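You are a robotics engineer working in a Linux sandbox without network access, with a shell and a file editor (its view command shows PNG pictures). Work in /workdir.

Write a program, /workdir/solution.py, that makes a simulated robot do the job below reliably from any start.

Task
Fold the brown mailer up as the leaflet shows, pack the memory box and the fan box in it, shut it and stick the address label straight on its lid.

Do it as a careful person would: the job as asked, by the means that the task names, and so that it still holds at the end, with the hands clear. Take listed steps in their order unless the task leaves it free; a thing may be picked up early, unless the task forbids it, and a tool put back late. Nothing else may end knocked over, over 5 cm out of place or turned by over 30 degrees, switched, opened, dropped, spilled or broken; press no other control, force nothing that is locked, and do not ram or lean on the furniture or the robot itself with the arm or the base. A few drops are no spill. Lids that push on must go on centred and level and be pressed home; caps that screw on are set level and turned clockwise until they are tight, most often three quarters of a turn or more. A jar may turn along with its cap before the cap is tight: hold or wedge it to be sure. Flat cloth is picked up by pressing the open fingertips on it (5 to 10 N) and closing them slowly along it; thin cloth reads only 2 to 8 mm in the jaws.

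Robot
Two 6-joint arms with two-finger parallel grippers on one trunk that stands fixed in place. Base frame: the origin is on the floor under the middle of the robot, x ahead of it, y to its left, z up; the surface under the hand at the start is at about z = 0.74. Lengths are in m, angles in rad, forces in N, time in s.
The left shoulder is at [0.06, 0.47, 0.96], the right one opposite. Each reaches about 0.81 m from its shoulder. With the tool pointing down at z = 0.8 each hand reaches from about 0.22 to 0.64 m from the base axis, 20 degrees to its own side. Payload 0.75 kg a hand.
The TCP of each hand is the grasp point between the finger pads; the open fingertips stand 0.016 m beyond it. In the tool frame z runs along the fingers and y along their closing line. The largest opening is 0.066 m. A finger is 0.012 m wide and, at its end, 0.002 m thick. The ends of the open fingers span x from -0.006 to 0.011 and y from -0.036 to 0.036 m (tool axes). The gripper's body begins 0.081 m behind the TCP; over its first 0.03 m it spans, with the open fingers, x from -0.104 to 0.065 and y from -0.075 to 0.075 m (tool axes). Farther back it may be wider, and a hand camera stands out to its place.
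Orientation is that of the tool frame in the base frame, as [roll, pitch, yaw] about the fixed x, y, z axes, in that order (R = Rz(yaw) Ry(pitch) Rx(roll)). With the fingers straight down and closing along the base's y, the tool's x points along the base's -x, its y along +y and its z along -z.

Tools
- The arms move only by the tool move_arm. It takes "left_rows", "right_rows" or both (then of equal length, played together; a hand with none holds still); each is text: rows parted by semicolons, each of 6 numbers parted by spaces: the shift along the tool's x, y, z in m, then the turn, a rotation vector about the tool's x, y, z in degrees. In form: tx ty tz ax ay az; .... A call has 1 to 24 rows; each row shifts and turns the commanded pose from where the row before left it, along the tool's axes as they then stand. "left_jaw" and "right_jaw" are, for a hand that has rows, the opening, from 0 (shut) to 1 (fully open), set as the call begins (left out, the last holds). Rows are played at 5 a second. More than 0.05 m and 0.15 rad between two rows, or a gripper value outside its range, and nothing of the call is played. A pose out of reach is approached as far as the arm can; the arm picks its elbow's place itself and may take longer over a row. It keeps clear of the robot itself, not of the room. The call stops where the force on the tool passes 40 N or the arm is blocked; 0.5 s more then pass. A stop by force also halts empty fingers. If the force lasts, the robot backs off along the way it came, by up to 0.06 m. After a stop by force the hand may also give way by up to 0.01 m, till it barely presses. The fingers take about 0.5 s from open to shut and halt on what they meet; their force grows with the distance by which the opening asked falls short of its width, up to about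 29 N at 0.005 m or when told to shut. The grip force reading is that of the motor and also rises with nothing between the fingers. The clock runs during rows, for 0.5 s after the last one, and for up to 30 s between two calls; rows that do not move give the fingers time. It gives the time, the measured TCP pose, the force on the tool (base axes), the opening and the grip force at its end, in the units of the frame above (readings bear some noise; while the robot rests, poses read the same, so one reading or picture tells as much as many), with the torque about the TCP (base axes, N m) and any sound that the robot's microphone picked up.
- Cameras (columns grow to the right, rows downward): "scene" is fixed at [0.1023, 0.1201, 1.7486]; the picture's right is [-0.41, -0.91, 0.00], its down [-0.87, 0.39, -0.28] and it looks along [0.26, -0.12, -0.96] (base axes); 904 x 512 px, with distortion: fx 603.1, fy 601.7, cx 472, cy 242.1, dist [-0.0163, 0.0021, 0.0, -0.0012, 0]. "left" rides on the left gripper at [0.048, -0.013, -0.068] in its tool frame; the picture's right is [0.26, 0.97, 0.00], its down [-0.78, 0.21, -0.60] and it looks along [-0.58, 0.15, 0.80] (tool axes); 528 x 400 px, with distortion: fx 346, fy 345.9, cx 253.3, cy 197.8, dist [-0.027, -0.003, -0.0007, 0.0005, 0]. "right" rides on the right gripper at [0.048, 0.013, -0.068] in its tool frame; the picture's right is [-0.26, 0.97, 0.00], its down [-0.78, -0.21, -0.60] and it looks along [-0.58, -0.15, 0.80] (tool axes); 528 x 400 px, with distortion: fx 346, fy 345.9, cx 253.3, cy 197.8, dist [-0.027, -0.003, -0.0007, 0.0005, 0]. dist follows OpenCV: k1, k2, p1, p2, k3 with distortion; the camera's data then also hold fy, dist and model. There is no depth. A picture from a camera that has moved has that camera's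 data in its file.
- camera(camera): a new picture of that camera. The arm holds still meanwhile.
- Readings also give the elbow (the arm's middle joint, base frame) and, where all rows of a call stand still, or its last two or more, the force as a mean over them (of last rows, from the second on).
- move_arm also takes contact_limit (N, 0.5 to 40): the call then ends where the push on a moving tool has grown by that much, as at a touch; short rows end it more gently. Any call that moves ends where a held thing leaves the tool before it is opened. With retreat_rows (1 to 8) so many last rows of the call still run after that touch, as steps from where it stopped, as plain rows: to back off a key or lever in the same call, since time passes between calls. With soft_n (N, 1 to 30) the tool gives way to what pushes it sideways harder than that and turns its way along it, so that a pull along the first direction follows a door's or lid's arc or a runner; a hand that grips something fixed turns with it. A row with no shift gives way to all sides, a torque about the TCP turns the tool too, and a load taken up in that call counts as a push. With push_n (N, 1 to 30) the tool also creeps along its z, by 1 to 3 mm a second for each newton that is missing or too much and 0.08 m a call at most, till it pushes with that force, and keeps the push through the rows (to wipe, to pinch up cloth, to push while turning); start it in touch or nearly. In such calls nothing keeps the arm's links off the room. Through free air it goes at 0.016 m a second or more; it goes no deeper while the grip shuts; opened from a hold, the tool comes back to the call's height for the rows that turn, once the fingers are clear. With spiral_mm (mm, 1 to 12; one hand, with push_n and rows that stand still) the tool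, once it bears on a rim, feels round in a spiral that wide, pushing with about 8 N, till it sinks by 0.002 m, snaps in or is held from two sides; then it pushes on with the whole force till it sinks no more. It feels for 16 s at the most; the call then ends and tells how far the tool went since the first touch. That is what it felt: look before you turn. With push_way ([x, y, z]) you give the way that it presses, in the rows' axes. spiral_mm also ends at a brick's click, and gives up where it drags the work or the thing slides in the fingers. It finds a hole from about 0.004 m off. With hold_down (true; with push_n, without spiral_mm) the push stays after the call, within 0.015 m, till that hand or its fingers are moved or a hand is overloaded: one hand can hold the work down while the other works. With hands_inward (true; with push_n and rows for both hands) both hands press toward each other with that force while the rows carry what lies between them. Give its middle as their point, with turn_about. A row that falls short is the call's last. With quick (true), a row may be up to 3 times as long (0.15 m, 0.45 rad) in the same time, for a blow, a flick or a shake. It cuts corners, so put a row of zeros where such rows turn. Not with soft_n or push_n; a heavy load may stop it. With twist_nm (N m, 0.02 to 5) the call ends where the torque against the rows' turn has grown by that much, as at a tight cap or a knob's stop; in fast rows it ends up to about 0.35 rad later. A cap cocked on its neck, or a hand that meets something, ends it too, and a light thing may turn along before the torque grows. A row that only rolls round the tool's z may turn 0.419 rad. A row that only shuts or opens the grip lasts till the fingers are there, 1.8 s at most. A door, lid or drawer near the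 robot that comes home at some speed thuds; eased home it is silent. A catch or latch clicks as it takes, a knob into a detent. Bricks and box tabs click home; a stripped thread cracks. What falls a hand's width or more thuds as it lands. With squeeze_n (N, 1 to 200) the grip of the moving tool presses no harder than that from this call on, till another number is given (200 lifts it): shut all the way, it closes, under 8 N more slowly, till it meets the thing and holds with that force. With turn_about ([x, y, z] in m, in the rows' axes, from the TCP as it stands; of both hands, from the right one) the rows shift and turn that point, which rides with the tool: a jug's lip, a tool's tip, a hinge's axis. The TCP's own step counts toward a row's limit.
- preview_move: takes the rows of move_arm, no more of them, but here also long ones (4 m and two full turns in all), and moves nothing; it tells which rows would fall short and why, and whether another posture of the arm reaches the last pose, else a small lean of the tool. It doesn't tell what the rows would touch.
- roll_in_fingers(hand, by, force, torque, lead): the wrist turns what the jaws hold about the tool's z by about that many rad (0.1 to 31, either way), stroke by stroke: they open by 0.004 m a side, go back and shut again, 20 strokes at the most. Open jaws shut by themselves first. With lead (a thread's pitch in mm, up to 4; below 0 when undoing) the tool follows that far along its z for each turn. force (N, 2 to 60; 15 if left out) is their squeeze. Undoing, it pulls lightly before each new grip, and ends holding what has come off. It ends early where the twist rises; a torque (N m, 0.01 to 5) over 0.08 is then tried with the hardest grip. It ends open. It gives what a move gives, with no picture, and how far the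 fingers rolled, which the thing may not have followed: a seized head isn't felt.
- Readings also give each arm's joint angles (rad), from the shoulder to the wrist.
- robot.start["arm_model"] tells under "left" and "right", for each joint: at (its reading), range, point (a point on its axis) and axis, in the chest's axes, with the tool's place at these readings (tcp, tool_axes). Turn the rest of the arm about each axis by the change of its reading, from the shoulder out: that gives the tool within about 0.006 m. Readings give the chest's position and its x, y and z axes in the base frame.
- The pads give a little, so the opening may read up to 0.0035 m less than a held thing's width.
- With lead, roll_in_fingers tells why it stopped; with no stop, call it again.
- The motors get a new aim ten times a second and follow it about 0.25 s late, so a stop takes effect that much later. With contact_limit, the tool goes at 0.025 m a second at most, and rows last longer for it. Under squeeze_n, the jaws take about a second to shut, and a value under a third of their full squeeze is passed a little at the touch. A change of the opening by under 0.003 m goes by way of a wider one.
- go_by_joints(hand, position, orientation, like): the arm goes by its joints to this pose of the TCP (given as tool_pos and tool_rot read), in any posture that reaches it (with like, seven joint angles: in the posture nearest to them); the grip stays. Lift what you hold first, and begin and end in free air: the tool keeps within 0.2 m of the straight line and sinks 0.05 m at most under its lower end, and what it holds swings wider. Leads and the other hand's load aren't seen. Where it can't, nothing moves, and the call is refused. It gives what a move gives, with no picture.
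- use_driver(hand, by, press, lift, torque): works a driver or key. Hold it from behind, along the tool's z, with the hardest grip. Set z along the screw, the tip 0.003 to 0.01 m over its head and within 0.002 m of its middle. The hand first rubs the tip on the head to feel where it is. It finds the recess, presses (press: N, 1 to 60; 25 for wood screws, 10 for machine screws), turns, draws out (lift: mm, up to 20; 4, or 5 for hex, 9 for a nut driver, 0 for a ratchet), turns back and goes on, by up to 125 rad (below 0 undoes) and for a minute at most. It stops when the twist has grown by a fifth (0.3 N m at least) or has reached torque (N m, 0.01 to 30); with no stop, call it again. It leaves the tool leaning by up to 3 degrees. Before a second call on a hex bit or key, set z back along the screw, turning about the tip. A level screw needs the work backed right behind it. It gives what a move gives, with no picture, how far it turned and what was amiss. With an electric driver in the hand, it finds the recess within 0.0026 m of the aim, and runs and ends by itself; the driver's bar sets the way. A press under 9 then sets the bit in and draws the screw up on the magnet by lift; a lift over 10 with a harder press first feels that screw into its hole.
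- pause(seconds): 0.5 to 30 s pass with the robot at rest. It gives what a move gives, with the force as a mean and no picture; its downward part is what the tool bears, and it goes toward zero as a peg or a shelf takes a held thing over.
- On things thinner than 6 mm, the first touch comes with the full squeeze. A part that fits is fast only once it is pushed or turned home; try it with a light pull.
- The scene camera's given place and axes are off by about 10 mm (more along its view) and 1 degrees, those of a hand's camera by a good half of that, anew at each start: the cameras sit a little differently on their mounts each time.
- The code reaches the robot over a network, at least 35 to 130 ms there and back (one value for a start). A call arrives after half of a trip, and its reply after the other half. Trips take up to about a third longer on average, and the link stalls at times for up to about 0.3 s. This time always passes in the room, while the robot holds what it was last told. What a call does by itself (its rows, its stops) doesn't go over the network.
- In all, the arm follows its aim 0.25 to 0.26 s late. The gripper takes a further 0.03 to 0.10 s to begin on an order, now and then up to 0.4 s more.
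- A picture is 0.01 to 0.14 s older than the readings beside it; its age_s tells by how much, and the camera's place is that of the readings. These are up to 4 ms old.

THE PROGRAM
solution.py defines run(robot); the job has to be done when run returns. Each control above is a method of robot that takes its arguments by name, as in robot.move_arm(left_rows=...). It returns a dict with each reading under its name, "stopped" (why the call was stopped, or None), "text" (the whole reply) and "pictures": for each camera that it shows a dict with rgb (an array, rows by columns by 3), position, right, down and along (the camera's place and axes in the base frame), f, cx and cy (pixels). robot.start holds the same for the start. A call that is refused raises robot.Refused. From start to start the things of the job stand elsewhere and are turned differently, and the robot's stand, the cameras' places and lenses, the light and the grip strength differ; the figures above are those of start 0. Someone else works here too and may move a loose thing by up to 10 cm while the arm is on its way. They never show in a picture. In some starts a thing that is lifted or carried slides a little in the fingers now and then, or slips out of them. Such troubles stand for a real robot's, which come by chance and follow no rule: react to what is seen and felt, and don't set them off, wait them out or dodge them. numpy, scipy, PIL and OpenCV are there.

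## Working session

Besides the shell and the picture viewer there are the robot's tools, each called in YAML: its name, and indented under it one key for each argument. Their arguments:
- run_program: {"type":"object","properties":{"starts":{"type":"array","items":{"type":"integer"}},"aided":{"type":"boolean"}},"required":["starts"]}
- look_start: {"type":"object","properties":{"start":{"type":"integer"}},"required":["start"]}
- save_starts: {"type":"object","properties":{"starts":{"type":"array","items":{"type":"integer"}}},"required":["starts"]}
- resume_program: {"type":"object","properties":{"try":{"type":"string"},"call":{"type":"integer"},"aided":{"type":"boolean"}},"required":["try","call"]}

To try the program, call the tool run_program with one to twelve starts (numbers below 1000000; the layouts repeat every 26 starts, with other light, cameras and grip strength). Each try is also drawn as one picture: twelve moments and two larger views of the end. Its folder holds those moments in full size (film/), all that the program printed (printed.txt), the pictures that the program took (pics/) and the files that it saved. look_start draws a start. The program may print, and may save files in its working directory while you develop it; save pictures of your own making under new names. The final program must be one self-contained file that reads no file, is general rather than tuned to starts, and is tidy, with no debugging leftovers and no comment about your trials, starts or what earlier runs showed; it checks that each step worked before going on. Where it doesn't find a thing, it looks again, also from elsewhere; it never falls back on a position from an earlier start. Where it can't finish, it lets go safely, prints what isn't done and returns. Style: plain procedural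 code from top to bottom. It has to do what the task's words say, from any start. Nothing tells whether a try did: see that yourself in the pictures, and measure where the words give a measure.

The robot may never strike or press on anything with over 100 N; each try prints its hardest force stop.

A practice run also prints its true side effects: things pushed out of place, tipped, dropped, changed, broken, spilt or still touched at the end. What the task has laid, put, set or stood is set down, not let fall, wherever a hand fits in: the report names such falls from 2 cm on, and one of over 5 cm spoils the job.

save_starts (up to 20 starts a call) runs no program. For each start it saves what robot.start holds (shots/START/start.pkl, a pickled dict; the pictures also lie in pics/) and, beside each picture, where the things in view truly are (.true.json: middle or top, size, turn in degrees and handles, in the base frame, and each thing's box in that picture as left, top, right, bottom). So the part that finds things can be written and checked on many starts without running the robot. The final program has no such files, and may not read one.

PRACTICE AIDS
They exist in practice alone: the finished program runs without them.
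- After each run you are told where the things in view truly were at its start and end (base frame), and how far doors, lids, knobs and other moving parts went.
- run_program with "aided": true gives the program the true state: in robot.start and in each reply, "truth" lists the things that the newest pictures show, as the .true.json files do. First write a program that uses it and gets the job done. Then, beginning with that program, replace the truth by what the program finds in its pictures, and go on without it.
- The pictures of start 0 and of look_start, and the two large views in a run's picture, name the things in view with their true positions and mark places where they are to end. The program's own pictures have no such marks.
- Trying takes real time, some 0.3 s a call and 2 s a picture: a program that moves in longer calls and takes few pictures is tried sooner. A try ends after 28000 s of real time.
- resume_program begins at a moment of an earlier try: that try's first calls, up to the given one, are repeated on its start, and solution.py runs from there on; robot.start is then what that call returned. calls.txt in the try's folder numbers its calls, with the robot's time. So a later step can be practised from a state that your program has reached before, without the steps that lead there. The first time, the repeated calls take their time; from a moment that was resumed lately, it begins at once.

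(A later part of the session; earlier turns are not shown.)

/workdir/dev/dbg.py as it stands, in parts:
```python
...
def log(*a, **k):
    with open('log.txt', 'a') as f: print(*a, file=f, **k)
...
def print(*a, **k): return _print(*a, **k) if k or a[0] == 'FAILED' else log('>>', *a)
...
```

View /tmp/a.png

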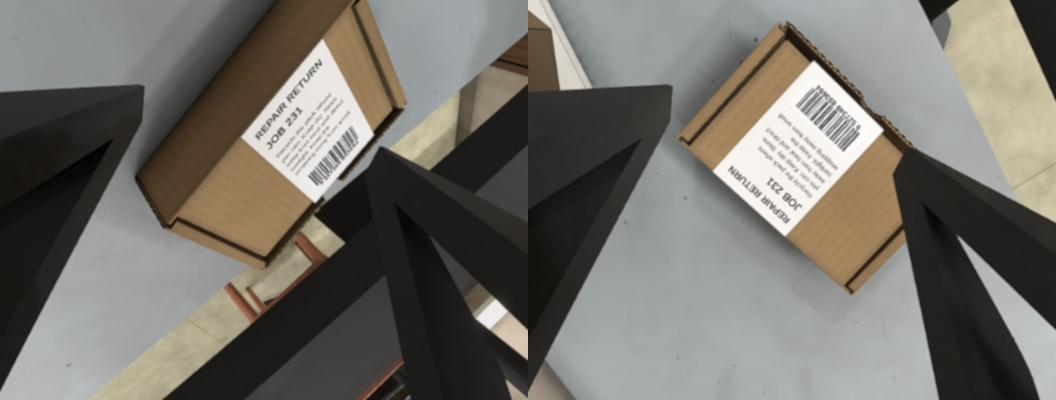

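```bash
cd /workdir && dev/b - && dev/m all F
```

```text
00:23:18
1  856/ 11 {SWEPT fold_front: {leaflet: 5}, drag: 96, sets: rm lm rf lf }
0  878/ 13 {sets: rf rm lm rf lf , drag: 67}
3  849/ 12 {drag: 67, sets: rm lm rf lf , r:take_box<bring_box: {feeder: 3}}
2  835/ 15 {SWEPT crease_front: {memory box: 0}, SWEPT start_back: {memory box: 0}, SWEPT carry_by_front: {memory box: 8}, SWEPT turn_right_side_out: {memory box: -2}, SWEPT tip_over: {memory box: -2}, sets: lm lm rf lf }
4  867/ 12 {sets: rf rm rm lm lf , SWEPT fold_front: {leaflet: 8}, drag: 192}
5  837/ 12 {drag: 128, sets: rm lm rf lf , r:take_box<bring_box: {feeder: 2}}
6  840/ 13 {sets: rm lm rf lf , drag: 26}
7  829/ 12 {sets: lm lm rf lf }
8  821/ 12 {sets: lm lm rf lf }
9  838/ 12 {sets: lf rm lm lf , drag: 42}
10  816/ 11 {sets: rm rf lm lf , drag: 23}
11  820/ 11 {sets: lm lm lf , drag: 44}
12  861/ 12 {drag: 143, sets: rm lm rf lf }
13  803/ 11 {drag: 103, sets: lm rf lf }
15  816/ 12 {sets: rm lm rf lf , drag: 71}
14  857/ 12 {SWEPT fold_front: {leaflet: 5}, drag: 110, sets: rm lm rf lf }
17  796/ 11 {sets: lm rf lf }
16  837/ 13 {sets: lm rf rm lm lf }
18  828/ 11 {sets: rm lm rf lf , drag: 31}
19  804/ 11 {sets: lm rf lf }
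21  791/ 10 {sets: lm lm lf , drag: 78}
20  850/ 12 {drag: 90, sets: rm lm rf lf }
23  803/ 10 {drag: 43, sets: rm lm lf }
22  831/ 12 {sets: rm lm rf lf , drag: 9}
24  824/ 11 {sets: rm lm rf lf }
25  833/ 12 {drag: 30, sets: rm lm rf lf }
```

run_program:
  starts: [52,55,59,62,64,68,73,76]
  aided: true

```text
start 52: the program ran to its end; ended at 1757 s after 877 calls; force stops 2, the hardest at 53 N; side effects: none; picture: runs/065_start52/film.png
truly, at the start (base frame, m): brown mailer middle [0.372, 0.244, 0.741], turned -90.0 degrees; memory box middle [0.349, -0.075, 0.748], turned 179.0 degrees; brown mailer inside top [0.376, 0.244, 0.743], turned -90.0 degrees; fan box middle [0.486, -0.017, 0.751], turned 91.0 degrees; address label middle [0.357, -0.228, 0.815], turned -115.0 degrees; brown mailer back wall middle [0.463, 0.244, 0.741], turned to -0.0 degrees (shut 90.0, open 0.0); brown mailer left back ear middle [0.461, 0.359, 0.741], turned to 0.0 degrees (shut 90.0, open 0.0); brown mailer left outer wall middle [0.372, 0.371, 0.741], turned to -0.0 degrees (shut 90.0, open 0.0); brown mailer left wall top middle [0.372, 0.408, 0.741], turned to 0.0 degrees (shut 90.0, open 0.0); brown mailer front wall middle [0.282, 0.243, 0.741], turned to 0.0 degrees (shut 90.0, open 0.0); brown mailer left front ear middle [0.283, 0.358, 0.741], turned to -0.0 degrees (shut 90.0, open 0.0); brown mailer lid middle [0.552, 0.244, 0.741], turned to -0.0 degrees (shut 90.0, open 0.0); brown mailer left lid wing middle [0.551, 0.351, 0.741], turned to 0.0 degrees (shut 90.0, open 0.0); brown mailer right back ear middle [0.462, 0.129, 0.741], turned to 0.0 degrees (shut 90.0, open 0.0); brown mailer left inner wall middle [0.372, 0.445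, 0.741], turned to 0.0 degrees (shut 90.0, open 0.0); brown mailer right outer wall middle [0.373, 0.116, 0.741], turned to -0.0 degrees (shut 90.0, open 0.0)
truly, at the end (base frame, m): address label middle [0.39, 0.16, 0.81], turned -77.0 degrees; brown mailer lid middle [0.391, 0.178, 0.807], turned to 91.7 degrees (shut 90.0, open 0.0); brown mailer right wall top middle [0.411, 0.091, 0.809], turned to 94.7 degrees (shut 90.0, open 0.0); brown mailer left wall top middle [0.369, 0.266, 0.809], turned to 92.1 degrees (shut 90.0, open 0.0); brown mailer right lid wing middle [0.41, 0.102, 0.782], turned to 96.6 degrees (shut 90.0, open 0.0); brown mailer back wall middle [0.445, 0.191, 0.776], turned to 90.7 degrees (shut 90.0, open 0.0); brown mailer tuck flap middle [0.338, 0.166, 0.774], turned to 87.7 degrees (shut 90.0, open 0.0); brown mailer front wall middle [0.333, 0.164, 0.775], turned to 85.6 degrees (shut 90.0, open 0.0); brown mailer right inner wall middle [0.41, 0.094, 0.775], turned to 84.7 degrees (shut 90.0, open 0.0); brown mailer right outer wall middle [0.412, 0.087, 0.776], turned to 89.6 degrees (shut 90.0, open 0.0); brown mailer right front ear middle [0.378, 0.083, 0.776], turned to 89.5 degrees (shut 90.0, open 0.0); brown mailer left lid wing middle [0.373, 0.256, 0.782], turned to 94.9 degrees (shut 90.0, open 0.0); brown mailer left inner wall middle [0.37, 0.262, 0.776], turned to 87.3 degrees (shut 90.0, open 0.0); brown mailer left outer wall middle [0.368, 0.269, 0.776], turned to 89.6 degrees (shut 90.0, open 0.0); brown mailer left front ear middle [0.336, 0.258, 0.776], turned to 89.5 degrees (shut 90.0, open 0.0); label feeder middle [0.38, -0.239, 0.777], turned -115.0 degrees
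truly, parts that move: brown mailer back wall turns from 90 (shut) to 0 (open) degrees: -0 at the start, -0 to 151.2 on the way, 90.7 at the end; brown mailer left back ear turns from 90 (shut) to 0 (open) degrees: 0 at the start, -40.3 to 143.2 on the way, 89.5 at the end; brown mailer left outer wall turns from 90 (shut) to 0 (open) degrees: -0 at the start, -0.6 to 90.4 on the way, 89.6 at the end; brown mailer left wall top turns from 90 (shut) to 0 (open) degrees: 0 at the start, -0.9 to 98.4 on the way, 92.1 at the end; brown mailer front wall turns from 90 (shut) to 0 (open) degrees: 0 at the start, 0 to 147.4 on the way, 85.6 at the end; brown mailer left front ear turns from 90 (shut) to 0 (open) degrees: -0 at the start, -25.8 to 144 on the way, 89.5 at the end; brown mailer lid turns from 90 (shut) to 0 (open) degrees: -0 at the start, -15.7 to 91.8 on the way, 91.7 at the end; brown mailer left lid wing turns from 90 (shut) to 0 (open) degrees: 0 at the start, 0 to 162.3 on the way, 94.9 at the end

start 55: the program ran to its end; ended at 1711 s after 843 calls; force stops 0; side effects: none; picture: runs/065_start55/film.png
truly, at the start (base frame, m): brown mailer middle [0.366, 0.288, 0.741], turned -98.0 degrees; memory box middle [0.394, -0.054, 0.748], turned 11.0 degrees; brown mailer inside top [0.37, 0.288, 0.743], turned -98.0 degrees; fan box middle [0.432, -0.137, 0.751], turned -2.0 degrees; address label middle [0.365, -0.246, 0.815], turned -85.0 degrees; label feeder middle [0.391, -0.244, 0.777], turned -85.0 degrees; brown mailer right outer wall middle [0.349, 0.162, 0.741], turned to -0.0 degrees (shut 90.0, open 0.0); brown mailer right inner wall middle [0.339, 0.089, 0.741], turned to 0.0 degrees (shut 90.0, open 0.0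); brown mailer right wall top middle [0.344, 0.125, 0.741], turned to 0.0 degrees (shut 90.0, open 0.0); brown mailer right back ear middle [0.439, 0.162, 0.741], turned to 0.0 degrees (shut 90.0, open 0.0); brown mailer right front ear middle [0.262, 0.187, 0.741], turned to -0.0 degrees (shut 90.0, open 0.0); brown mailer back wall middle [0.456, 0.276, 0.741], turned to -0.0 degrees (shut 90.0, open 0.0); brown mailer front wall middle [0.277, 0.301, 0.741], turned to -0.0 degrees (shut 90.0, open 0.0); brown mailer right lid wing middle [0.529, 0.157, 0.741], turned to 0.0 degrees (shut 90.0, open 0.0); brown mailer lid middle [0.544, 0.264, 0.741], turned to -0.0 degrees (shut 90.0, open 0.0); brown mailer left outer wall middle [0.384, 0.415, 0.741], turned to -0.0 degrees (shut 90.0, open 0.0)
truly, at the end (base frame, m): address label middle [0.405, 0.152, 0.809], turned -70.0 degrees; brown mailer lid middle [0.389, 0.172, 0.807], turned to 93.0 degrees (shut 90.0, open 0.0); brown mailer right wall top middle [0.421, 0.087, 0.809], turned to 94.7 degrees (shut 90.0, open 0.0); brown mailer right lid wing middle [0.42, 0.097, 0.782], turned to 93.4 degrees (shut 90.0, open 0.0); brown mailer tuck flap middle [0.338, 0.151, 0.774], turned to 86.4 degrees (shut 90.0, open 0.0); brown mailer front wall middle [0.332, 0.149, 0.775], turned to 85.3 degrees (shut 90.0, open 0.0); brown mailer left wall top middle [0.354, 0.255, 0.809], turned to 93.3 degrees (shut 90.0, open 0.0); brown mailer right front ear middle [0.389, 0.074, 0.776], turned to 89.5 degrees (shut 90.0, open 0.0); brown mailer right inner wall middle [0.419, 0.091, 0.775], turned to 84.7 degrees (shut 90.0, open 0.0); brown mailer right outer wall middle [0.422, 0.084, 0.776], turned to 89.6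 degrees (shut 90.0, open 0.0); brown mailer back wall middle [0.44, 0.192, 0.776], turned to 89.4 degrees (shut 90.0, open 0.0); brown mailer left lid wing middle [0.36, 0.248, 0.782], turned to 91.2 degrees (shut 90.0, open 0.0); label feeder middle [0.391, -0.246, 0.777], turned -86.0 degrees; brown mailer left front ear middle [0.322, 0.242, 0.776], turned to 89.5 degrees (shut 90.0, open 0.0); brown mailer left inner wall middle [0.355, 0.251, 0.776], turned to 86.1 degrees (shut 90.0, open 0.0); brown mailer left outer wall middle [0.353, 0.258, 0.776], turned to 89.6 degrees (shut 90.0, open 0.0)
truly, parts that move: brown mailer right outer wall turns from 90 (shut) to 0 (open) degrees: -0 at the start, -0.7 to 90.4 on the way, 89.6 at the end; brown mailer right inner wall turns from 90 (shut) to 0 (open) degrees: 0 at the start, 0 to 111.7 on the way, 84.7 at the end; brown mailer right wall top turns from 90 (shut) to 0 (open) degrees: 0 at the start, -0.6 to 98 on the way, 94.7 at the end; brown mailer right back ear turns from 90 (shut) to 0 (open) degrees: 0 at the start, -24.4 to 145.6 on the way, 89.5 at the end; brown mailer right front ear turns from 90 (shut) to 0 (open) degrees: -0 at the start, -21.8 to 146.9 on the way, 89.5 at the end; brown mailer back wall turns from 90 (shut) to 0 (open) degrees: -0 at the start, -0.1 to 152.1 on the way, 89.4 at the end; brown mailer front wall turns from 90 (shut) to 0 (open) degrees: -0 at the start, -0 to 146.1 on the way, 85.3 at the end; brown mailer right lid wing turns from 90 (shut) to 0 (open) degrees: 0 at the start, -1.4 to 160.2 on the way, 93.4 at the end

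start 59: the program ran to its end; ended at 618 s after 304 calls; force stops 1, the hardest at 46 N; side effects: mailer right inner is still touched; picture: runs/065_start59/film.png
truly, at the start (base frame, m): brown mailer middle [0.474, 0.371, 0.741], turned -47.0 degrees; memory box middle [0.388, 0.113, 0.748], turned -60.0 degrees; brown mailer inside top [0.476, 0.374, 0.743], turned -47.0 degrees; fan box middle [0.354, -0.069, 0.751], turned 174.0 degrees; address label middle [0.415, -0.206, 0.815], turned -98.0 degrees; brown mailer left outer wall middle [0.386, 0.464, 0.741], turned to -0.0 degrees (shut 90.0, open 0.0); brown mailer left front ear middle [0.33, 0.394, 0.741], turned to -0.0 degrees (shut 90.0, open 0.0); brown mailer left wall top middle [0.36, 0.491, 0.741], turned to 0.0 degrees (shut 90.0, open 0.0); brown mailer front wall middle [0.408, 0.31, 0.741], turned to 0.0 degrees (shut 90.0, open 0.0); brown mailer left back ear middle [0.459, 0.516, 0.741], turned to 0.0 degrees (shut 90.0, open 0.0); brown mailer back wall middle [0.539, 0.434, 0.741], turned to -0.0 degrees (shut 90.0, open 0.0); brown mailer left inner wall middle [0.335, 0.518, 0.741], turned to 0.0 degrees (shut 90.0, open 0.0); label feeder middle [0.44, -0.21, 0.777], turned -98.0 degrees; brown mailer right outer wall middle [0.561, 0.279, 0.741], turned to -0.0 degrees (shut 90.0, open 0.0); brown mailer right front ear middle [0.488, 0.227, 0.741], turned to -0.0 degrees (shut 90.0, open 0.0); brown mailer left lid wing middle [0.53, 0.573, 0.741], turned to 0.0 degrees (shut 90.0, open 0.0)
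truly, at the end (base frame, m): brown mailer middle [0.403, 0.29, 0.741], turned -117.0 degrees; memory box middle [0.37, 0.014, 0.748], turned 0.0 degrees; brown mailer inside top [0.407, 0.288, 0.743], turned -117.0 degrees; fan box middle [0.354, -0.069, 0.751], turned 174.0 degrees; address label middle [0.415, -0.206, 0.815], turned -98.0 degrees; brown mailer right inner wall middle [0.312, 0.11, 0.741], turned to 0.2 degrees (shut 90.0, open 0.0); brown mailer right wall top middle [0.329, 0.142, 0.742], turned to -0.2 degrees (shut 90.0, open 0.0); brown mailer right outer wall middle [0.346, 0.176, 0.742], turned to 0.0 degrees (shut 90.0, open 0.0); brown mailer right front ear middle [0.295, 0.215, 0.774], turned to -8.1 degrees (shut 90.0, open 0.0); brown mailer right back ear middle [0.407, 0.159, 0.774], turned to -7.8 degrees (shut 90.0, open 0.0); brown mailer right lid wing middle [0.414, 0.164, 0.864], turned to 0.4 degrees (shut 90.0, open 0.0); brown mailer front wall middle [0.35, 0.316, 0.775], turned to 84.6 degrees (shut 90.0, open 0.0); brown mailer back wall middle [0.456, 0.263, 0.776], turned to 84.7 degrees (shut 90.0, open 0.0); brown mailer lid middle [0.463, 0.259, 0.864], turned to 1.1 degrees (shut 90.0, open 0.0); brown mailer tuck flap middle [0.468, 0.257, 0.949], turned to 0.0 degrees (shut 90.0, open 0.0); brown mailer left front ear middle [0.414, 0.388, 0.776], turned to 83.5 degrees (shut 90.0, open 0.0)
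truly, parts that move: brown mailer left outer wall turns from 90 (shut) to 0 (open) degrees: -0 at the start, -0.7 to 92.5 on the way, 63.9 at the end; brown mailer left front ear turns from 90 (shut) to 0 (open) degrees: -0 at the start, -21.1 to 141.7 on the way, 83.5 at the end; brown mailer left wall top turns from 90 (shut) to 0 (open) degrees: 0 at the start, -0.7 to 60.6 on the way, 33.2 at the end; brown mailer front wall turns from 90 (shut) to 0 (open) degrees: 0 at the start, 0 to 145.8 on the way, 84.6 at the end; brown mailer left back ear turns from 90 (shut) to 0 (open) degrees: 0 at the start, -20.2 to 143.2 on the way, 85.1 at the end; brown mailer back wall turns from 90 (shut) to 0 (open) degrees: -0 at the start, -0 to 145.1 on the way, 84.7 at the end; brown mailer left inner wall turns from 90 (shut) to 0 (open) degrees: 0 at the start, 0 to 124.7 on the way, 68.5 at the end; brown mailer right outer wall turns from 90 (shut) to 0 (open) degrees: -0 at the start, -5.4 to 1.8 on the way, 0 at the end
FAILED fold_left_side

start 62: the program ran to its end; ended at 668 s after 322 calls; force stops 2, the hardest at 54 N; side effects: mailer right inner is still touched; picture: runs/065_start62/film.png
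truly, at the start (base frame, m): brown mailer middle [0.4, 0.376, 0.741], turned -106.0 degrees; memory box middle [0.443, 0.029, 0.748], turned 96.0 degrees; brown mailer inside top [0.404, 0.375, 0.743], turned -106.0 degrees; fan box middle [0.33, 0.029, 0.751], turned 84.0 degrees; address label middle [0.406, -0.157, 0.815], turned -91.0 degrees; brown mailer right front ear middle [0.283, 0.29, 0.741], turned to -0.0 degrees (shut 90.0, open 0.0); brown mailer right outer wall middle [0.365, 0.254, 0.741], turned to -0.0 degrees (shut 90.0, open 0.0); brown mailer front wall middle [0.313, 0.401, 0.741], turned to 0.0 degrees (shut 90.0, open 0.0); brown mailer right wall top middle [0.355, 0.218, 0.741], turned to 0.0 degrees (shut 90.0, open 0.0); brown mailer right inner wall middle [0.345, 0.182, 0.741], turned to 0.0 degrees (shut 90.0, open 0.0); brown mailer right back ear middle [0.454, 0.241, 0.741], turned to 0.0 degrees (shut 90.0, open 0.0); brown mailer back wall middle [0.487, 0.351, 0.741], turned to -0.0 degrees (shut 90.0, open 0.0); label feeder middle [0.432, -0.158, 0.777], turned -91.0 degrees; brown mailer left front ear middle [0.346, 0.511, 0.741], turned to -0.0 degrees (shut 90.0, open 0.0); brown mailer left outer wall middle [0.435, 0.499, 0.741], turned to -0.0 degrees (shut 90.0, open 0.0); brown mailer left back ear middle [0.517, 0.462, 0.741], turned to 0.0 degrees (shut 90.0, open 0.0)
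truly, at the end (base frame, m): brown mailer middle [0.404, 0.286, 0.742], turned -116.0 degrees; memory box middle [0.43, 0.024, 0.748], turned 70.0 degrees; brown mailer inside top [0.408, 0.285, 0.743], turned -116.0 degrees; fan box middle [0.295, 0.034, 0.751], turned 151.0 degrees; address label middle [0.406, -0.157, 0.815], turned -91.0 degrees; brown mailer right inner wall middle [0.315, 0.105, 0.741], turned to 0.3 degrees (shut 90.0, open 0.0); brown mailer right wall top middle [0.332, 0.138, 0.741], turned to -0.3 degrees (shut 90.0, open 0.0); brown mailer right outer wall middle [0.348, 0.172, 0.742], turned to -0.0 degrees (shut 90.0, open 0.0); brown mailer right front ear middle [0.297, 0.211, 0.774], turned to -9.7 degrees (shut 90.0, open 0.0); brown mailer right back ear middle [0.413, 0.155, 0.774], turned to -18.0 degrees (shut 90.0, open 0.0); brown mailer right lid wing middle [0.41, 0.164, 0.864], turned to 0.5 degrees (shut 90.0, open 0.0); brown mailer front wall middle [0.351, 0.312, 0.775], turned to 86.2 degrees (shut 90.0, open 0.0); brown mailer back wall middle [0.456, 0.261, 0.776], turned to 88.1 degrees (shut 90.0, open 0.0); brown mailer tuck flap middle [0.458, 0.26, 0.95], turned to 0.1 degrees (shut 90.0, open 0.0); brown mailer lid middle [0.457, 0.26, 0.864], turned to 1.4 degrees (shut 90.0, open 0.0); brown mailer left inner wall middle [0.466, 0.413, 0.833], turned to 29.5 degrees (shut 90.0, open 0.0)
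truly, parts that move: brown mailer right front ear turns from 90 (shut) to 0 (open) degrees: -0 at the start, -23.8 to -0 on the way, -9.7 at the end; brown mailer right outer wall turns from 90 (shut) to 0 (open) degrees: -0 at the start, -0.8 to 1.5 on the way, -0 at the end; brown mailer front wall turns from 90 (shut) to 0 (open) degrees: 0 at the start, 0 to 146.8 on the way, 86.2 at the end; brown mailer right wall top turns from 90 (shut) to 0 (open) degrees: 0 at the start, -0.5 to 0.2 on the way, -0.3 at the end; brown mailer right inner wall turns from 90 (shut) to 0 (open) degrees: 0 at the start, 0 to 0.7 on the way, 0.3 at the end; brown mailer right back ear turns from 90 (shut) to 0 (open) degrees: 0 at the start, -37.7 to 0.7 on the way, -18 at the end; brown mailer back wall turns from 90 (shut) to 0 (open) degrees: -0 at the start, -0.1 to 150.6 on the way, 88.1 at the end; brown mailer left front ear turns from 90 (shut) to 0 (open) degrees: -0 at the start, -23.8 to 138.8 on the way, 83.4 at the end
FAILED fold_left_side

start 64: the program ran to its end; ended at 631 s after 294 calls; force stops 2, the hardest at 50 N; side effects: mailer right inner is still touched; picture: runs/065_start64/film.png
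truly, at the start (base frame, m): brown mailer middle [0.314, 0.224, 0.741], turned -87.0 degrees; memory box middle [0.409, -0.04, 0.748], turned -161.0 degrees; brown mailer inside top [0.318, 0.224, 0.743], turned -87.0 degrees; fan box middle [0.406, -0.139, 0.751], turned -8.0 degrees; address label middle [0.331, -0.268, 0.815], turned -101.0 degrees; brown mailer right inner wall middle [0.325, 0.022, 0.741], turned to 0.0 degrees (shut 90.0, open 0.0); brown mailer back wall middle [0.405, 0.229, 0.741], turned to -0.0 degrees (shut 90.0, open 0.0); brown mailer right wall top middle [0.323, 0.059, 0.741], turned to 0.0 degrees (shut 90.0, open 0.0); label feeder middle [0.356, -0.272, 0.777], turned -101.0 degrees; brown mailer right back ear middle [0.409, 0.114, 0.741], turned to 0.0 degrees (shut 90.0, open 0.0); brown mailer left back ear middle [0.397, 0.343, 0.741], turned to 0.0 degrees (shut 90.0, open 0.0); brown mailer front wall middle [0.224, 0.219, 0.741], turned to -0.0 degrees (shut 90.0, open 0.0); brown mailer right outer wall middle [0.321, 0.096, 0.741], turned to -0.0 degrees (shut 90.0, open 0.0); brown mailer left outer wall middle [0.307, 0.351, 0.741], turned to -0.0 degrees (shut 90.0, open 0.0); brown mailer lid middle [0.493, 0.233, 0.741], turned to -0.0 degrees (shut 90.0, open 0.0); brown mailer right front ear middle [0.231, 0.104, 0.741], turned to -0.0 degrees (shut 90.0, open 0.0)
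truly, at the end (base frame, m): brown mailer middle [0.409, 0.288, 0.742], turned -117.0 degrees; memory box middle [0.409, -0.04, 0.748], turned -161.0 degrees; brown mailer inside top [0.413, 0.286, 0.743], turned -117.0 degrees; fan box middle [0.406, -0.139, 0.751], turned -8.0 degrees; brown mailer right inner wall middle [0.319, 0.108, 0.741], turned to 0.4 degrees (shut 90.0, open 0.0); brown mailer right wall top middle [0.336, 0.141, 0.741], turned to -0.3 degrees (shut 90.0, open 0.0); brown mailer right outer wall middle [0.352, 0.174, 0.742], turned to -0.0 degrees (shut 90.0, open 0.0); brown mailer right front ear middle [0.302, 0.213, 0.774], turned to -7.2 degrees (shut 90.0, open 0.0); brown mailer right back ear middle [0.418, 0.157, 0.774], turned to -19.3 degrees (shut 90.0, open 0.0); brown mailer tuck flap middle [0.465, 0.26, 0.95], turned to 0.1 degrees (shut 90.0, open 0.0); brown mailer right lid wing middle [0.415, 0.165, 0.864], turned to 0.4 degrees (shut 90.0, open 0.0); brown mailer front wall middle [0.356, 0.315, 0.775], turned to 85.6 degrees (shut 90.0, open 0.0); brown mailer lid middle [0.463, 0.261, 0.864], turned to 1.3 degrees (shut 90.0, open 0.0); brown mailer back wall middle [0.461, 0.262, 0.776], turned to 87.4 degrees (shut 90.0, open 0.0); brown mailer left lid wing middle [0.511, 0.357, 0.864], turned to 1.2 degrees (shut 90.0, open 0.0); brown mailer left inner wall middle [0.471, 0.412, 0.834], turned to 28.2 degrees (shut 90.0, open 0.0)
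truly, parts that move: brown mailer right inner wall turns from 90 (shut) to 0 (open) degrees: 0 at the start, 0 to 0.5 on the way, 0.4 at the end; brown mailer back wall turns from 90 (shut) to 0 (open) degrees: -0 at the start, -0.1 to 151.2 on the way, 87.4 at the end; brown mailer right wall top turns from 90 (shut) to 0 (open) degrees: 0 at the start, -0.4 to 0 on the way, -0.3 at the end; brown mailer right back ear turns from 90 (shut) to 0 (open) degrees: 0 at the start, -25.7 to 0.6 on the way, -19.3 at the end; brown mailer left back ear turns from 90 (shut) to 0 (open) degrees: 0 at the start, -40.3 to 143 on the way, 84.7 at the end; brown mailer front wall turns from 90 (shut) to 0 (open) degrees: -0 at the start, -0 to 145.2 on the way, 85.6 at the end; brown mailer right outer wall turns from 90 (shut) to 0 (open) degrees: -0 at the start, -0.6 to 1.1 on the way, -0 at the end; brown mailer left outer wall turns from 90 (shut) to 0 (open) degrees: -0 at the start, -0.4 to 91.1 on the way, 50.8 at the end
FAILED fold_left_side

start 68: the program ran to its end; ended at 325 s after 174 calls; force stops 0; side effects: none; picture: runs/065_start68/film.png
truly, at the start (base frame, m): brown mailer middle [0.454, 0.312, 0.741], turned -78.0 degrees; memory box middle [0.524, -0.037, 0.748], turned 112.0 degrees; brown mailer inside top [0.458, 0.313, 0.743], turned -78.0 degrees; fan box middle [0.369, 0.006, 0.751], turned 124.0 degrees; address label middle [0.476, -0.197, 0.815], turned -104.0 degrees; brown mailer front wall middle [0.366, 0.292, 0.741], turned to 0.0 degrees (shut 90.0, open 0.0); brown mailer right front ear middle [0.392, 0.18, 0.741], turned to -0.0 degrees (shut 90.0, open 0.0); brown mailer left front ear middle [0.343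, 0.405, 0.741], turned to -0.0 degrees (shut 90.0, open 0.0); brown mailer right outer wall middle [0.482, 0.187, 0.741], turned to -0.0 degrees (shut 90.0, open 0.0); brown mailer left outer wall middle [0.427, 0.436, 0.741], turned to -0.0 degrees (shut 90.0, open 0.0); brown mailer right wall top middle [0.49, 0.151, 0.741], turned to 0.0 degrees (shut 90.0, open 0.0); brown mailer back wall middle [0.543, 0.331, 0.741], turned to -0.0 degrees (shut 90.0, open 0.0); brown mailer left wall top middle [0.419, 0.473, 0.741], turned to 0.0 degrees (shut 90.0, open 0.0); brown mailer right inner wall middle [0.498, 0.115, 0.741], turned to 0.0 degrees (shut 90.0, open 0.0); brown mailer right back ear middle [0.566, 0.218, 0.741], turned to 0.0 degrees (shut 90.0, open 0.0); brown mailer left back ear middle [0.517, 0.443, 0.741], turned to 0.0 degrees (shut 90.0, open 0.0)
truly, at the end (base frame, m): brown mailer middle [0.454, 0.312, 0.741], turned -78.0 degrees; memory box middle [0.524, -0.037, 0.748], turned 112.0 degrees; brown mailer inside top [0.458, 0.313, 0.743], turned -78.0 degrees; fan box middle [0.369, 0.006, 0.751], turned 124.0 degrees; address label middle [0.476, -0.197, 0.815], turned -104.0 degrees; brown mailer right inner wall middle [0.498, 0.115, 0.741], turned to 0.0 degrees (shut 90.0, open 0.0); brown mailer right wall top middle [0.49, 0.151, 0.741], turned to 0.0 degrees (shut 90.0, open 0.0); brown mailer right outer wall middle [0.482, 0.187, 0.741], turned to -0.0 degrees (shut 90.0, open 0.0); brown mailer right front ear middle [0.392, 0.18, 0.741], turned to -0.0 degrees (shut 90.0, open 0.0); mailer leaflet middle [0.689, -0.085, 0.873], turned -90.0 degrees; label feeder middle [0.501, -0.204, 0.777], turned -104.0 degrees; brown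 mailer right back ear middle [0.566, 0.218, 0.741], turned to 0.0 degrees (shut 90.0, open 0.0); brown mailer right lid wing middle [0.653, 0.245, 0.741], turned to 0.0 degrees (shut 90.0, open 0.0); brown mailer front wall middle [0.366, 0.292, 0.741], turned to 0.0 degrees (shut 90.0, open 0.0); brown mailer back wall middle [0.543, 0.331, 0.741], turned to -0.0 degrees (shut 90.0, open 0.0); brown mailer lid middle [0.63, 0.35, 0.741], turned to -0.0 degrees (shut 90.0, open 0.0)
truly, parts that move: brown mailer front wall turns from 90 (shut) to 0 (open) degrees: 0 at the start, 0 to 0 on the way, 0 at the end; brown mailer right front ear turns from 90 (shut) to 0 (open) degrees: -0 at the start, -0 to -0 on the way, -0 at the end; brown mailer left front ear turns from 90 (shut) to 0 (open) degrees: -0 at the start, -0 to -0 on the way, -0 at the end; brown mailer right outer wall turns from 90 (shut) to 0 (open) degrees: -0 at the start, -0 to -0 on the way, -0 at the end; brown mailer left outer wall turns from 90 (shut) to 0 (open) degrees: -0 at the start, -0 to -0 on the way, -0 at the end; brown mailer right wall top turns from 90 (shut) to 0 (open) degrees: 0 at the start, 0 to 0 on the way, 0 at the end; brown mailer back wall turns from 90 (shut) to 0 (open) degrees: -0 at the start, -0 to -0 on the way, -0 at the end; brown mailer left wall top turns from 90 (shut) to 0 (open) degrees: 0 at the start, 0 to 0 on the way, 0 at the end
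FAILED make_room

start 73: the program ran to its end; ended at 1470 s after 747 calls; force stops 0; side effects: none; picture: runs/065_start73/film.png
truly, at the start (base frame, m): brown mailer middle [0.353, 0.404, 0.741], turned -97.0 degrees; memory box middle [0.347, 0.097, 0.748], turned -171.0 degrees; brown mailer inside top [0.357, 0.404, 0.743], turned -97.0 degrees; fan box middle [0.327, -0.018, 0.751], turned -156.0 degrees; address label middle [0.342, -0.154, 0.815], turned -78.0 degrees; brown mailer left outer wall middle [0.37, 0.531, 0.741], turned to -0.0 degrees (shut 90.0, open 0.0); brown mailer front wall middle [0.264, 0.416, 0.741], turned to 0.0 degrees (shut 90.0, open 0.0); brown mailer back wall middle [0.443, 0.392, 0.741], turned to -0.0 degrees (shut 90.0, open 0.0); brown mailer left front ear middle [0.28, 0.53, 0.741], turned to -0.0 degrees (shut 90.0, open 0.0); brown mailer left back ear middle [0.456, 0.507, 0.741], turned to 0.0 degrees (shut 90.0, open 0.0); brown mailer left wall top middle [0.374, 0.568, 0.741], turned to 0.0 degrees (shut 90.0, open 0.0); label feeder middle [0.367, -0.149, 0.777], turned -78.0 degrees; brown mailer right inner wall middle [0.327, 0.204, 0.741], turned to 0.0 degrees (shut 90.0, open 0.0); brown mailer left inner wall middle [0.379, 0.604, 0.741], turned to 0.0 degrees (shut 90.0, open 0.0); brown mailer right outer wall middle [0.337, 0.278, 0.741], turned to -0.0 degrees (shut 90.0, open 0.0); brown mailer right front ear middle [0.25, 0.301, 0.741], turned to -0.0 degrees (shut 90.0, open 0.0)
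truly, at the end (base frame, m): address label middle [0.382, 0.145, 0.809], turned -74.0 degrees; brown mailer lid middle [0.386, 0.168, 0.807], turned to 94.4 degrees (shut 90.0, open 0.0); brown mailer right wall top middle [0.407, 0.08, 0.809], turned to 94.7 degrees (shut 90.0, open 0.0); brown mailer left wall top middle [0.357, 0.254, 0.809], turned to 92.8 degrees (shut 90.0, open 0.0); brown mailer right lid wing middle [0.409, 0.092, 0.782], turned to 94.6 degrees (shut 90.0, open 0.0); brown mailer tuck flap middle [0.332, 0.153, 0.774], turned to 84.9 degrees (shut 90.0, open 0.0); brown mailer front wall middle [0.325, 0.151, 0.775], turned to 85.2 degrees (shut 90.0, open 0.0); brown mailer back wall middle [0.438, 0.183, 0.776], turned to 88.0 degrees (shut 90.0, open 0.0); brown mailer right inner wall middle [0.406, 0.084, 0.775], turned to 84.7 degrees (shut 90.0, open 0.0); brown mailer right outer wall middle [0.408, 0.077, 0.776], turned to 89.6 degrees (shut 90.0, open 0.0); brown mailer left lid wing middle [0.365, 0.246, 0.782], turned to 94.4 degrees (shut 90.0, open 0.0); brown mailer right back ear middle [0.438, 0.09, 0.775], turned to 89.5 degrees (shut 90.0, open 0.0); brown mailer left inner wall middle [0.359, 0.25, 0.776], turned to 86.6 degrees (shut 90.0, open 0.0); brown mailer left front ear middle [0.325, 0.244, 0.776], turned to 89.5 degrees (shut 90.0, open 0.0); brown mailer left outer wall middle [0.357, 0.257, 0.776], turned to 89.6 degrees (shut 90.0, open 0.0); brown mailer left back ear middle [0.389, 0.263, 0.775], turned to 89.5 degrees (shut 90.0, open 0.0)
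truly, parts that move: brown mailer left outer wall turns from 90 (shut) to 0 (open) degrees: -0 at the start, -0.7 to 92.2 on the way, 89.6 at the end; brown mailer front wall turns from 90 (shut) to 0 (open) degrees: 0 at the start, 0 to 147.2 on the way, 85.2 at the end; brown mailer back wall turns from 90 (shut) to 0 (open) degrees: -0 at the start, -0 to 144.8 on the way, 88 at the end; brown mailer left front ear turns from 90 (shut) to 0 (open) degrees: -0 at the start, -25.1 to 144.2 on the way, 89.5 at the end; brown mailer left back ear turns from 90 (shut) to 0 (open) degrees: 0 at the start, -19.4 to 142.6 on the way, 89.5 at the end; brown mailer left wall top turns from 90 (shut) to 0 (open) degrees: 0 at the start, -0.8 to 95 on the way, 92.8 at the end; brown mailer right inner wall turns from 90 (shut) to 0 (open) degrees: 0 at the start, 0 to 112.3 on the way, 84.7 at the end; brown mailer left inner wall turns from 90 (shut) to 0 (open) degrees: 0 at the start, 0 to 111.1 on the way, 86.6 at the end

start 76: the program ran to its end; ended at 1636 s after 787 calls; force stops 0; side effects: none; picture: runs/065_start76/film.png
truly, at the start (base frame, m): brown mailer middle [0.417, 0.27, 0.741], turned -67.0 degrees; memory box middle [0.383, -0.01, 0.748], turned 140.0 degrees; brown mailer inside top [0.42, 0.271, 0.743], turned -67.0 degrees; fan box middle [0.524, -0.045, 0.751], turned 158.0 degrees; address label middle [0.417, -0.18, 0.815], turned -87.0 degrees; brown mailer front wall middle [0.334, 0.234, 0.741], turned to 0.0 degrees (shut 90.0, open 0.0); brown mailer right front ear middle [0.381, 0.129, 0.741], turned to -0.0 degrees (shut 90.0, open 0.0); brown mailer left front ear middle [0.289, 0.34, 0.741], turned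 to -0.0 degrees (shut 90.0, open 0.0); brown mailer right outer wall middle [0.468, 0.153, 0.741], turned to -0.0 degrees (shut 90.0, open 0.0); brown mailer left outer wall middle [0.366, 0.387, 0.741], turned to -0.0 degrees (shut 90.0, open 0.0); brown mailer back wall middle [0.5, 0.306, 0.741], turned to -0.0 degrees (shut 90.0, open 0.0); brown mailer right wall top middle [0.482, 0.118, 0.741], turned to 0.0 degrees (shut 90.0, open 0.0); brown mailer left wall top middle [0.351, 0.421, 0.741], turned to 0.0 degrees (shut 90.0, open 0.0); brown mailer right back ear middle [0.544, 0.2, 0.741], turned to 0.0 degrees (shut 90.0, open 0.0); brown mailer right inner wall middle [0.497, 0.085, 0.741], turned to 0.0 degrees (shut 90.0, open 0.0); brown mailer left back ear middle [0.453, 0.411, 0.741], turned to 0.0 degrees (shut 90.0, open 0.0)
truly, at the end (base frame, m): address label middle [0.393, 0.149, 0.809], turned -68.0 degrees; brown mailer lid middle [0.391, 0.17, 0.807], turned to 96.4 degrees (shut 90.0, open 0.0); brown mailer right wall top middle [0.418, 0.084, 0.809], turned to 94.8 degrees (shut 90.0, open 0.0); brown mailer left wall top middle [0.352, 0.252, 0.809], turned to 93.8 degrees (shut 90.0, open 0.0); brown mailer back wall middle [0.44, 0.189, 0.776], turned to 86.0 degrees (shut 90.0, open 0.0); brown mailer right lid wing middle [0.421, 0.097, 0.782], turned to 96.4 degrees (shut 90.0, open 0.0); brown mailer left lid wing middle [0.363, 0.245, 0.782], turned to 94.1 degrees (shut 90.0, open 0.0); brown mailer right back ear middle [0.449, 0.096, 0.776], turned to 89.5 degrees (shut 90.0, open 0.0); brown mailer left back ear middle [0.384, 0.264, 0.776], turned to 89.5 degrees (shut 90.0, open 0.0); brown mailer right inner wall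 middle [0.416, 0.087, 0.775], turned to 84.6 degrees (shut 90.0, open 0.0); brown mailer right outer wall middle [0.419, 0.081, 0.776], turned to 89.6 degrees (shut 90.0, open 0.0); brown mailer left inner wall middle [0.353, 0.248, 0.776], turned to 85.6 degrees (shut 90.0, open 0.0); brown mailer front wall middle [0.33, 0.146, 0.775], turned to 85.4 degrees (shut 90.0, open 0.0); brown mailer left outer wall middle [0.351, 0.255, 0.776], turned to 89.6 degrees (shut 90.0, open 0.0); brown mailer right front ear middle [0.386, 0.071, 0.776], turned to 89.5 degrees (shut 90.0, open 0.0); brown mailer left front ear middle [0.32, 0.239, 0.776], turned to 89.5 degrees (shut 90.0, open 0.0)
truly, parts that move: brown mailer front wall turns from 90 (shut) to 0 (open) degrees: 0 at the start, 0 to 145.3 on the way, 85.4 at the end; brown mailer right front ear turns from 90 (shut) to 0 (open) degrees: -0 at the start, -20 to 145.8 on the way, 89.5 at the end; brown mailer left front ear turns from 90 (shut) to 0 (open) degrees: -0 at the start, -20 to 141.1 on the way, 89.5 at the end; brown mailer right outer wall turns from 90 (shut) to 0 (open) degrees: -0 at the start, -0.7 to 90.4 on the way, 89.6 at the end; brown mailer left outer wall turns from 90 (shut) to 0 (open) degrees: -0 at the start, -0.5 to 91 on the way, 89.6 at the end; brown mailer back wall turns from 90 (shut) to 0 (open) degrees: -0 at the start, -0 to 150.5 on the way, 86 at the end; brown mailer right wall top turns from 90 (shut) to 0 (open) degrees: 0 at the start, -0.5 to 96.9 on the way, 94.8 at the end; brown mailer left wall top turns from 90 (shut) to 0 (open) degrees: 0 at the start, -1.1 to 95 on the way, 93.8 at the end
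```

```bash
cd /workdir && cat > dev/s <<'E'
#!/usr/bin/env python3
# s <run no> : short summary of logs
import sys,glob,re
for d in sorted(glob.glob('/workdir/runs/%s*'%sys.argv[1])):
    out=[];last=None
    for l in open(d+'/log.txt'):
        if l.startswith('MARK'):
            _,n,c=l.split()[:3]; out.append('%s:%s'%(''.join(w[0] for w in n.split('_')),int(c)-last if last else c)); last=int(c)
        elif 'BAD' in l: out.append('BAD'+l.split()[0])
        elif l.startswith('>>'): out.append('['+re.sub('Trying again: |stopped in row \d+ |the | on tool passed its limit','',l[3:].strip())[:34]+']')
        elif 'Failed:' in l or 'Error' in l: out.append(l.strip()[-45:])
    print(d[14:],*out)
E
chmod +x dev/s; dev/s 065 2>/dev/null; for s in 59 62 64 73 52 55 76; do echo == $s; sed -n '/MARK fold_left_ears/,/MARK fold_left_side/p' runs/065_start$s/log.txt | grep -v '^    \|File\|MARK\|^>>' | sed 's/F([^)]*)//; s/ l(/ (/; s/^ *//' | cut -c1-110 | head -$([ $s -lt 65 -a $s -gt 58 ] && echo 17 || echo 11); done
```

```text
065_start52 fm:75 ft:10 mr:23 ff:51 fb:60 fle:43 [(left hand): force on tool passed ] fls:56 BAD#357 fre:52 BAD#388 BAD#409 frs:40 BAD#430 frw:64 p:109 [(left hand): force on tool passed ] BAD#707 BAD#722 BAD#731 s:177 ptl:13 BAD#873 sl:104
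065_start55 fm:76 ft:10 mr:2 ff:51 fb:57 fle:44 fls:45 fre:53 frs:48 frw:28 BAD#490 [fingers do not get round fan box] BAD#516 [fingers do not get round fan box] BAD#542 [fingers do not get round fan box] BAD#633 p:223 BAD#718 s:82 ptl:20 sl:104
065_start59 fm:73 ft:10 mr:20 ff:38 fb:56 fle:43 [(left hand): force on tool passed ] ath>.Failed: it did not work in several tries
065_start62 fm:74 ft:10 mr:36 ff:52 fb:55 fle:44 [(left hand): force on tool passed ] [(left hand): force on tool passed ] ath>.Failed: it did not work in several tries
065_start64 fm:75 ft:10 mr:3 ff:53 fb:55 fle:47 [(left hand): force on tool passed ] [(left hand): force on tool passed ] ath>.Failed: it did not work in several tries
065_start68 fm:75 ft:10 [memory box is not where it was] [memory box is not where it was] [memory box is not where it was] [memory box is not where it was] [memory box is not where it was] [memory box is not where it was] [memory box is not where it was] [memory box is not where it was] ath>.Failed: it did not work in several tries
065_start73 fm:75 ft:20 mr:20 ff:51 fb:59 fle:51 fls:49 fre:58 BAD#402 BAD#423 frs:41 frw:23 p:110 BAD#631 s:75 ptl:11 BAD#743 sl:104
065_start76 fm:76 ft:10 [memory box is not where it was] mr:34 ff:38 fb:54 fle:45 fls:51 BAD#338 fre:42 frs:40 frw:48 [fan box slipped in fingers] p:157 s:81 ptl:12 sl:99
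== 59
#251 caught (-190,-12,41)e(1,3,2)w1.8 f=86 b=85 lfe=84 lo=4 lt=6 li=44
#253 swung (-68,-16,113)e(-2,-1,2)w1.7 lfe=90 lbe=90 lo=90 li=31
#254 pulled (-64,-15,110)e(2,0,-1)w2.0 lfe=109 lbe=108 li=27
#255 curled (-49,-14,97)e(1,1,3)w2.0 lfe=123 lbe=120 lt=22 li=37
#257 eased (-50,-13,99)e(-0,2,5)w1.7 lfe=110 lbe=103
#261 left (-119,-34,142)e(-2,-0,1)w23.6 lfe=84 lbe=85 lo=51 lt=10 li=28
#267 look 0.86 0.6s moved (0.7,-1.3,0.5) err (-0.4,-0.4,-0.4)t0 lo=49 li=27 
#270 upright (-101,1,89)e(3,1,3)w37.7 lfe=90 lbe=90 lo=90 lt=14 li=33
#271 top (-97,2,68)e(-1,2,4)w38.0 lt=31 li=98
#272 forked (-76,1,23)e(1,1,2)w38.0 lt=25 li=125
#274 pinched (-90,-1,23)e(0,-1,-0)w7.9 lt=58 li=121
#276 drawn (-90,-0,16)e(0,-0,3)w9.1
#278 pinched (-89,-4,22)e(1,-4,-2)w8.2 M(1,-1,0)t2 ro=-5 ri=4
#280 drawn (-89,-7,8)e(3,-7,-5)w8.3 ro=-0 ri=0
#289 look 0.73 0.5s moved (0.2,-2.0,0.5) err (-0.2,-0.2,0.1)t0 lo=52 li=68/68 
#292 upright (-92,-2,77)e(7,-2,-0)w37.9 lfe=85 lbe=85 lo=63 lt=35 li=75
#293 top (-94,2,72)e(10,2,14)w39.0 lt=25 li=91
== 62
!! 272 {'stopped': 'stopped in row 24 (left hand): the force on the tool passed its limit at 54 N (the reading
NOWAY stopped in row 24 (left hand): the force on the tool passed its limit at 54 N (the readings are from aft
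#282 look 0.89 0.5s moved (-0.1,0.4,-0.0) err (-0.3,0.6,-0.0)t0 lo=0 li=27 
#283 held r(205,-9,5)e(2,-3,-1)w65.7 M(3,-1,0)t0 lfe=82
!! 284 {'stopped': 'stopped in row 22 (left hand): the force on the tool passed its limit at 47 N (the reading
NOWAY stopped in row 22 (left hand): the force on the tool passed its limit at 47 N (the readings are from aft
#293 look 0.88 0.5s moved (1.2,-0.8,-0.1) err (-1.3,-0.2,-0.1)t0 lo=-1 li=28 
#294 held r(207,-8,5)e(3,-2,-0)w65.7 M(4,0,0)t0
#305 caught (-193,-13,43)e(-1,2,4)w1.9 M(4,1,0)t0 f=87 b=90 lt=6 li=48
#307 swung (-72,-14,115)e(-7,1,4)w1.9 M(5,-0,0)t0 lfe=87 lo=77 li=43
#308 pulled (-51,-12,112)e(15,3,1)w3.4 M(4,1,0)t0 f=84 lbe=90 lo=90 li=37
#309 curled (-38,-12,97)e(12,3,3)w2.2 M(5,1,0)t0 lfe=97 lbe=106 lt=21 li=43
#311 eased (-42,-11,99)e(8,4,5)w1.9 M(5,2,0)t0 lfe=89 lbe=89
#315 left (-117,-35,141)e(-1,-1,0)w23.7 M(5,1,0)t0 lfe=83 lbe=86 lo=50 lt=10 li=30
#321 look 0.86 0.5s moved (4.7,1.0,0.1) err (-0.6,-0.1,-0.0)t0 lo=49 li=27/30 
<run_path>.Failed: it did not work in several tries

== 64
!! 244 {'stopped': 'stopped in row 22 (left hand): the force on the tool passed its limit at 50 N (the reading
NOWAY stopped in row 22 (left hand): the force on the tool passed its limit at 50 N (the readings are from aft
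#253 look 0.92 0.5s moved (-0.6,-0.2,-0.1) err (-1.0,0.6,-0.2)t0 lo=1 li=27 
#254 held r(206,-8,5)e(2,-1,-1)w65.8 M(2,1,0)t0 lfe=83
!! 255 {'stopped': 'stopped in row 22 (left hand): the force on the tool passed its limit at 49 N (the reading
NOWAY stopped in row 22 (left hand): the force on the tool passed its limit at 49 N (the readings are from aft
#265 look 0.90 0.6s moved (2.3,1.9,-0.5) err (-0.0,0.7,0.3)t0 lo=1 li=26 
#266 held r(206,-8,4)e(2,-1,-1)w65.9
#277 caught (-191,-12,40)e(0,3,1)w2.1 M(2,2,-0)t0 f=86 b=90 lt=7 li=45
#279 swung (-67,-15,112)e(-2,-0,1)w2.1 lfe=89 lbe=89 lo=89 li=32
#280 pulled (-61,-15,110)e(4,0,-1)w2.6
#281 curled (-46,-14,99)e(4,1,4)w2.0 M(3,1,-0)t1 lfe=100 lbe=115 lt=27
#283 eased (-48,-13,99)e(3,2,5)w2.1 M(4,1,-0)t1 lbe=108
#287 left (-117,-36,140)e(-0,-2,-2)w24.3 M(3,-0,1)t0 lfe=83 lbe=85 lo=51 lt=13 li=28
#293 look 0.85 0.5s moved (2.5,0.4,0.2) err (-0.6,0.7,0.5)t0 lo=49 li=30 
<run_path>.Failed: it did not work in several tries

== 73
#287 caught (-191,-13,41)e(-0,2,2)w2.0 f=87 b=85 lfe=85 lo=4 lt=6 li=45
#289 swung (-68,-15,112)e(-3,0,1)w2.0 lfe=90 lbe=90 lo=90 li=31
#290 pulled (-63,-15,110)e(2,0,-1)w2.1 lfe=114 lbe=105 li=28
#291 curled (-48,-14,98)e(2,1,4)w2.1 lfe=132 lbe=111 lt=25 li=35
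#293 eased (-52,-14,99)e(-1,1,5)w1.8 lfe=104 lbe=95
#297 left (-118,-35,141)e(-2,-1,0)w23.8 lfe=85 lbe=84 lo=51 lt=12 li=28
#303 look 0.81 0.5s moved (-0.3,-1.2,0.4) err (-0.7,0.8,0.4)t0 lo=51 li=26/28 
#306 upright (-100,1,87)e(4,1,2)w37.4 lfe=90 lbe=90 lo=90 lt=17 li=35
#307 top (-97,1,67)e(-1,1,3)w37.9 lo=86 lt=71 li=55
#308 forked (-76,-1,22)e(1,-1,1)w38.0 lt=88 li=62
#310 pinched (-89,-2,23)e(1,-2,-0)w8.0 lo=90 lt=69 li=111
== 52
!! 263 {'stopped': 'stopped in row 24 (left hand): the force on the tool passed its limit at 53 N (the reading
NOWAY stopped in row 24 (left hand): the force on the tool passed its limit at 53 N (the readings are from aft
NOWAY the left hand finds no free way [ 14. -40. 113.   6.  97. -38.] [ -42.    3.  107. -120. -107. -143.] [{
#271 look 0.94 0.5s moved (-1.4,0.2,-0.1) err (-1.0,0.4,-0.1)t0 lo=-1 li=28 
#272 held r(208,-9,5)e(2,1,-0)w66.1 M(4,-1,0)t0 lfe=85
#283 caught (-192,-13,41)e(-1,2,2)w1.9 M(4,-0,0)t0 f=88 b=90 lt=6 li=48
#285 swung (-70,-15,115)e(-5,0,4)w1.9 M(5,-1,0)t0 lfe=88 lbe=89 lo=82 li=38
#286 pulled (-56,-13,112)e(10,2,1)w3.1 M(5,-1,0)t0 lo=90 lt=9 li=32
#287 curled (-43,-13,95)e(7,2,1)w2.4 M(5,-1,0)t0 lt=23 li=44
#289 eased (-48,-13,97)e(3,2,3)w2.2 M(5,-0,0)t0 lo=87
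#293 left (-119,-33,141)e(-2,0,0)w23.8 M(5,-1,0)t0 lfe=85 lbe=85 lo=50 lt=10 li=29
== 55
#251 caught (-190,-15,39)e(1,0,0)w1.7 f=87 b=91 lfe=86 lo=4 lt=6 li=44
#253 swung (-69,-16,112)e(-4,-1,1)w1.7 lfe=90 lbe=90 lo=90 li=31
#254 pulled (-66,-17,110)e(-1,-2,-1)w2.1 lbe=93 lt=9
#255 curled (-52,-17,95)e(-1,-2,1)w2.1 lfe=100 lbe=108 lt=30
#257 eased (-54,-17,96)e(-3,-2,2)w1.9 lfe=91 lbe=92 lt=27 li=35
#261 left (-119,-37,141)e(-3,-3,0)w23.7 lfe=86 lbe=85 lo=51 lt=14 li=28
#267 look 0.86 0.5s moved (0.1,-0.5,0.1) err (0.0,1.0,0.2)t0 lo=49 li=32/28 
#270 upright (-99,1,87)e(4,1,2)w37.7 b=88 lfe=90 lbe=90 lo=90 lt=22 li=36
#271 top (-98,1,65)e(-1,1,3)w38.4 lo=86 lt=75 li=55
#272 forked (-76,-0,22)e(1,-0,1)w38.2 lo=89 lt=97
#274 pinched (-90,-1,23)e(0,-1,-0)w8.5 lt=70 li=110
== 76
#268 caught (-193,-11,41)e(-2,4,2)w1.7 f=86 b=90 lfe=83 lt=7 li=47
#270 swung (-71,-13,114)e(-5,2,3)w1.7 lfe=88 lbe=89 lo=84 li=37
#271 pulled (-58,-12,112)e(7,3,1)w2.9 lo=90 li=33
#272 curled (-44,-12,98)e(6,3,3)w2.1 lfe=99 lbe=110 lt=26
#274 eased (-46,-11,99)e(4,4,5)w2.2 lfe=94 lbe=97 li=37
#278 left (-119,-34,141)e(-2,0,-1)w24.0 lfe=83 lbe=86 lo=50 lt=12 li=28
#284 look 0.83 0.5s moved (1.6,1.6,-0.1) err (-0.2,1.2,0.3)t0 lo=48 li=30 
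#287 upright (-101,3,87)e(2,3,2)w37.2 lfe=90 lbe=90 lo=90 lt=18 li=34
#288 top (-98,3,65)e(-1,3,2)w37.9 lo=87 lt=80 li=52
#289 forked (-76,2,21)e(1,2,0)w37.9 lt=94 li=58
#291 pinched (-89,1,22)e(1,1,-1)w8.0 b=86 lt=68 li=112
```

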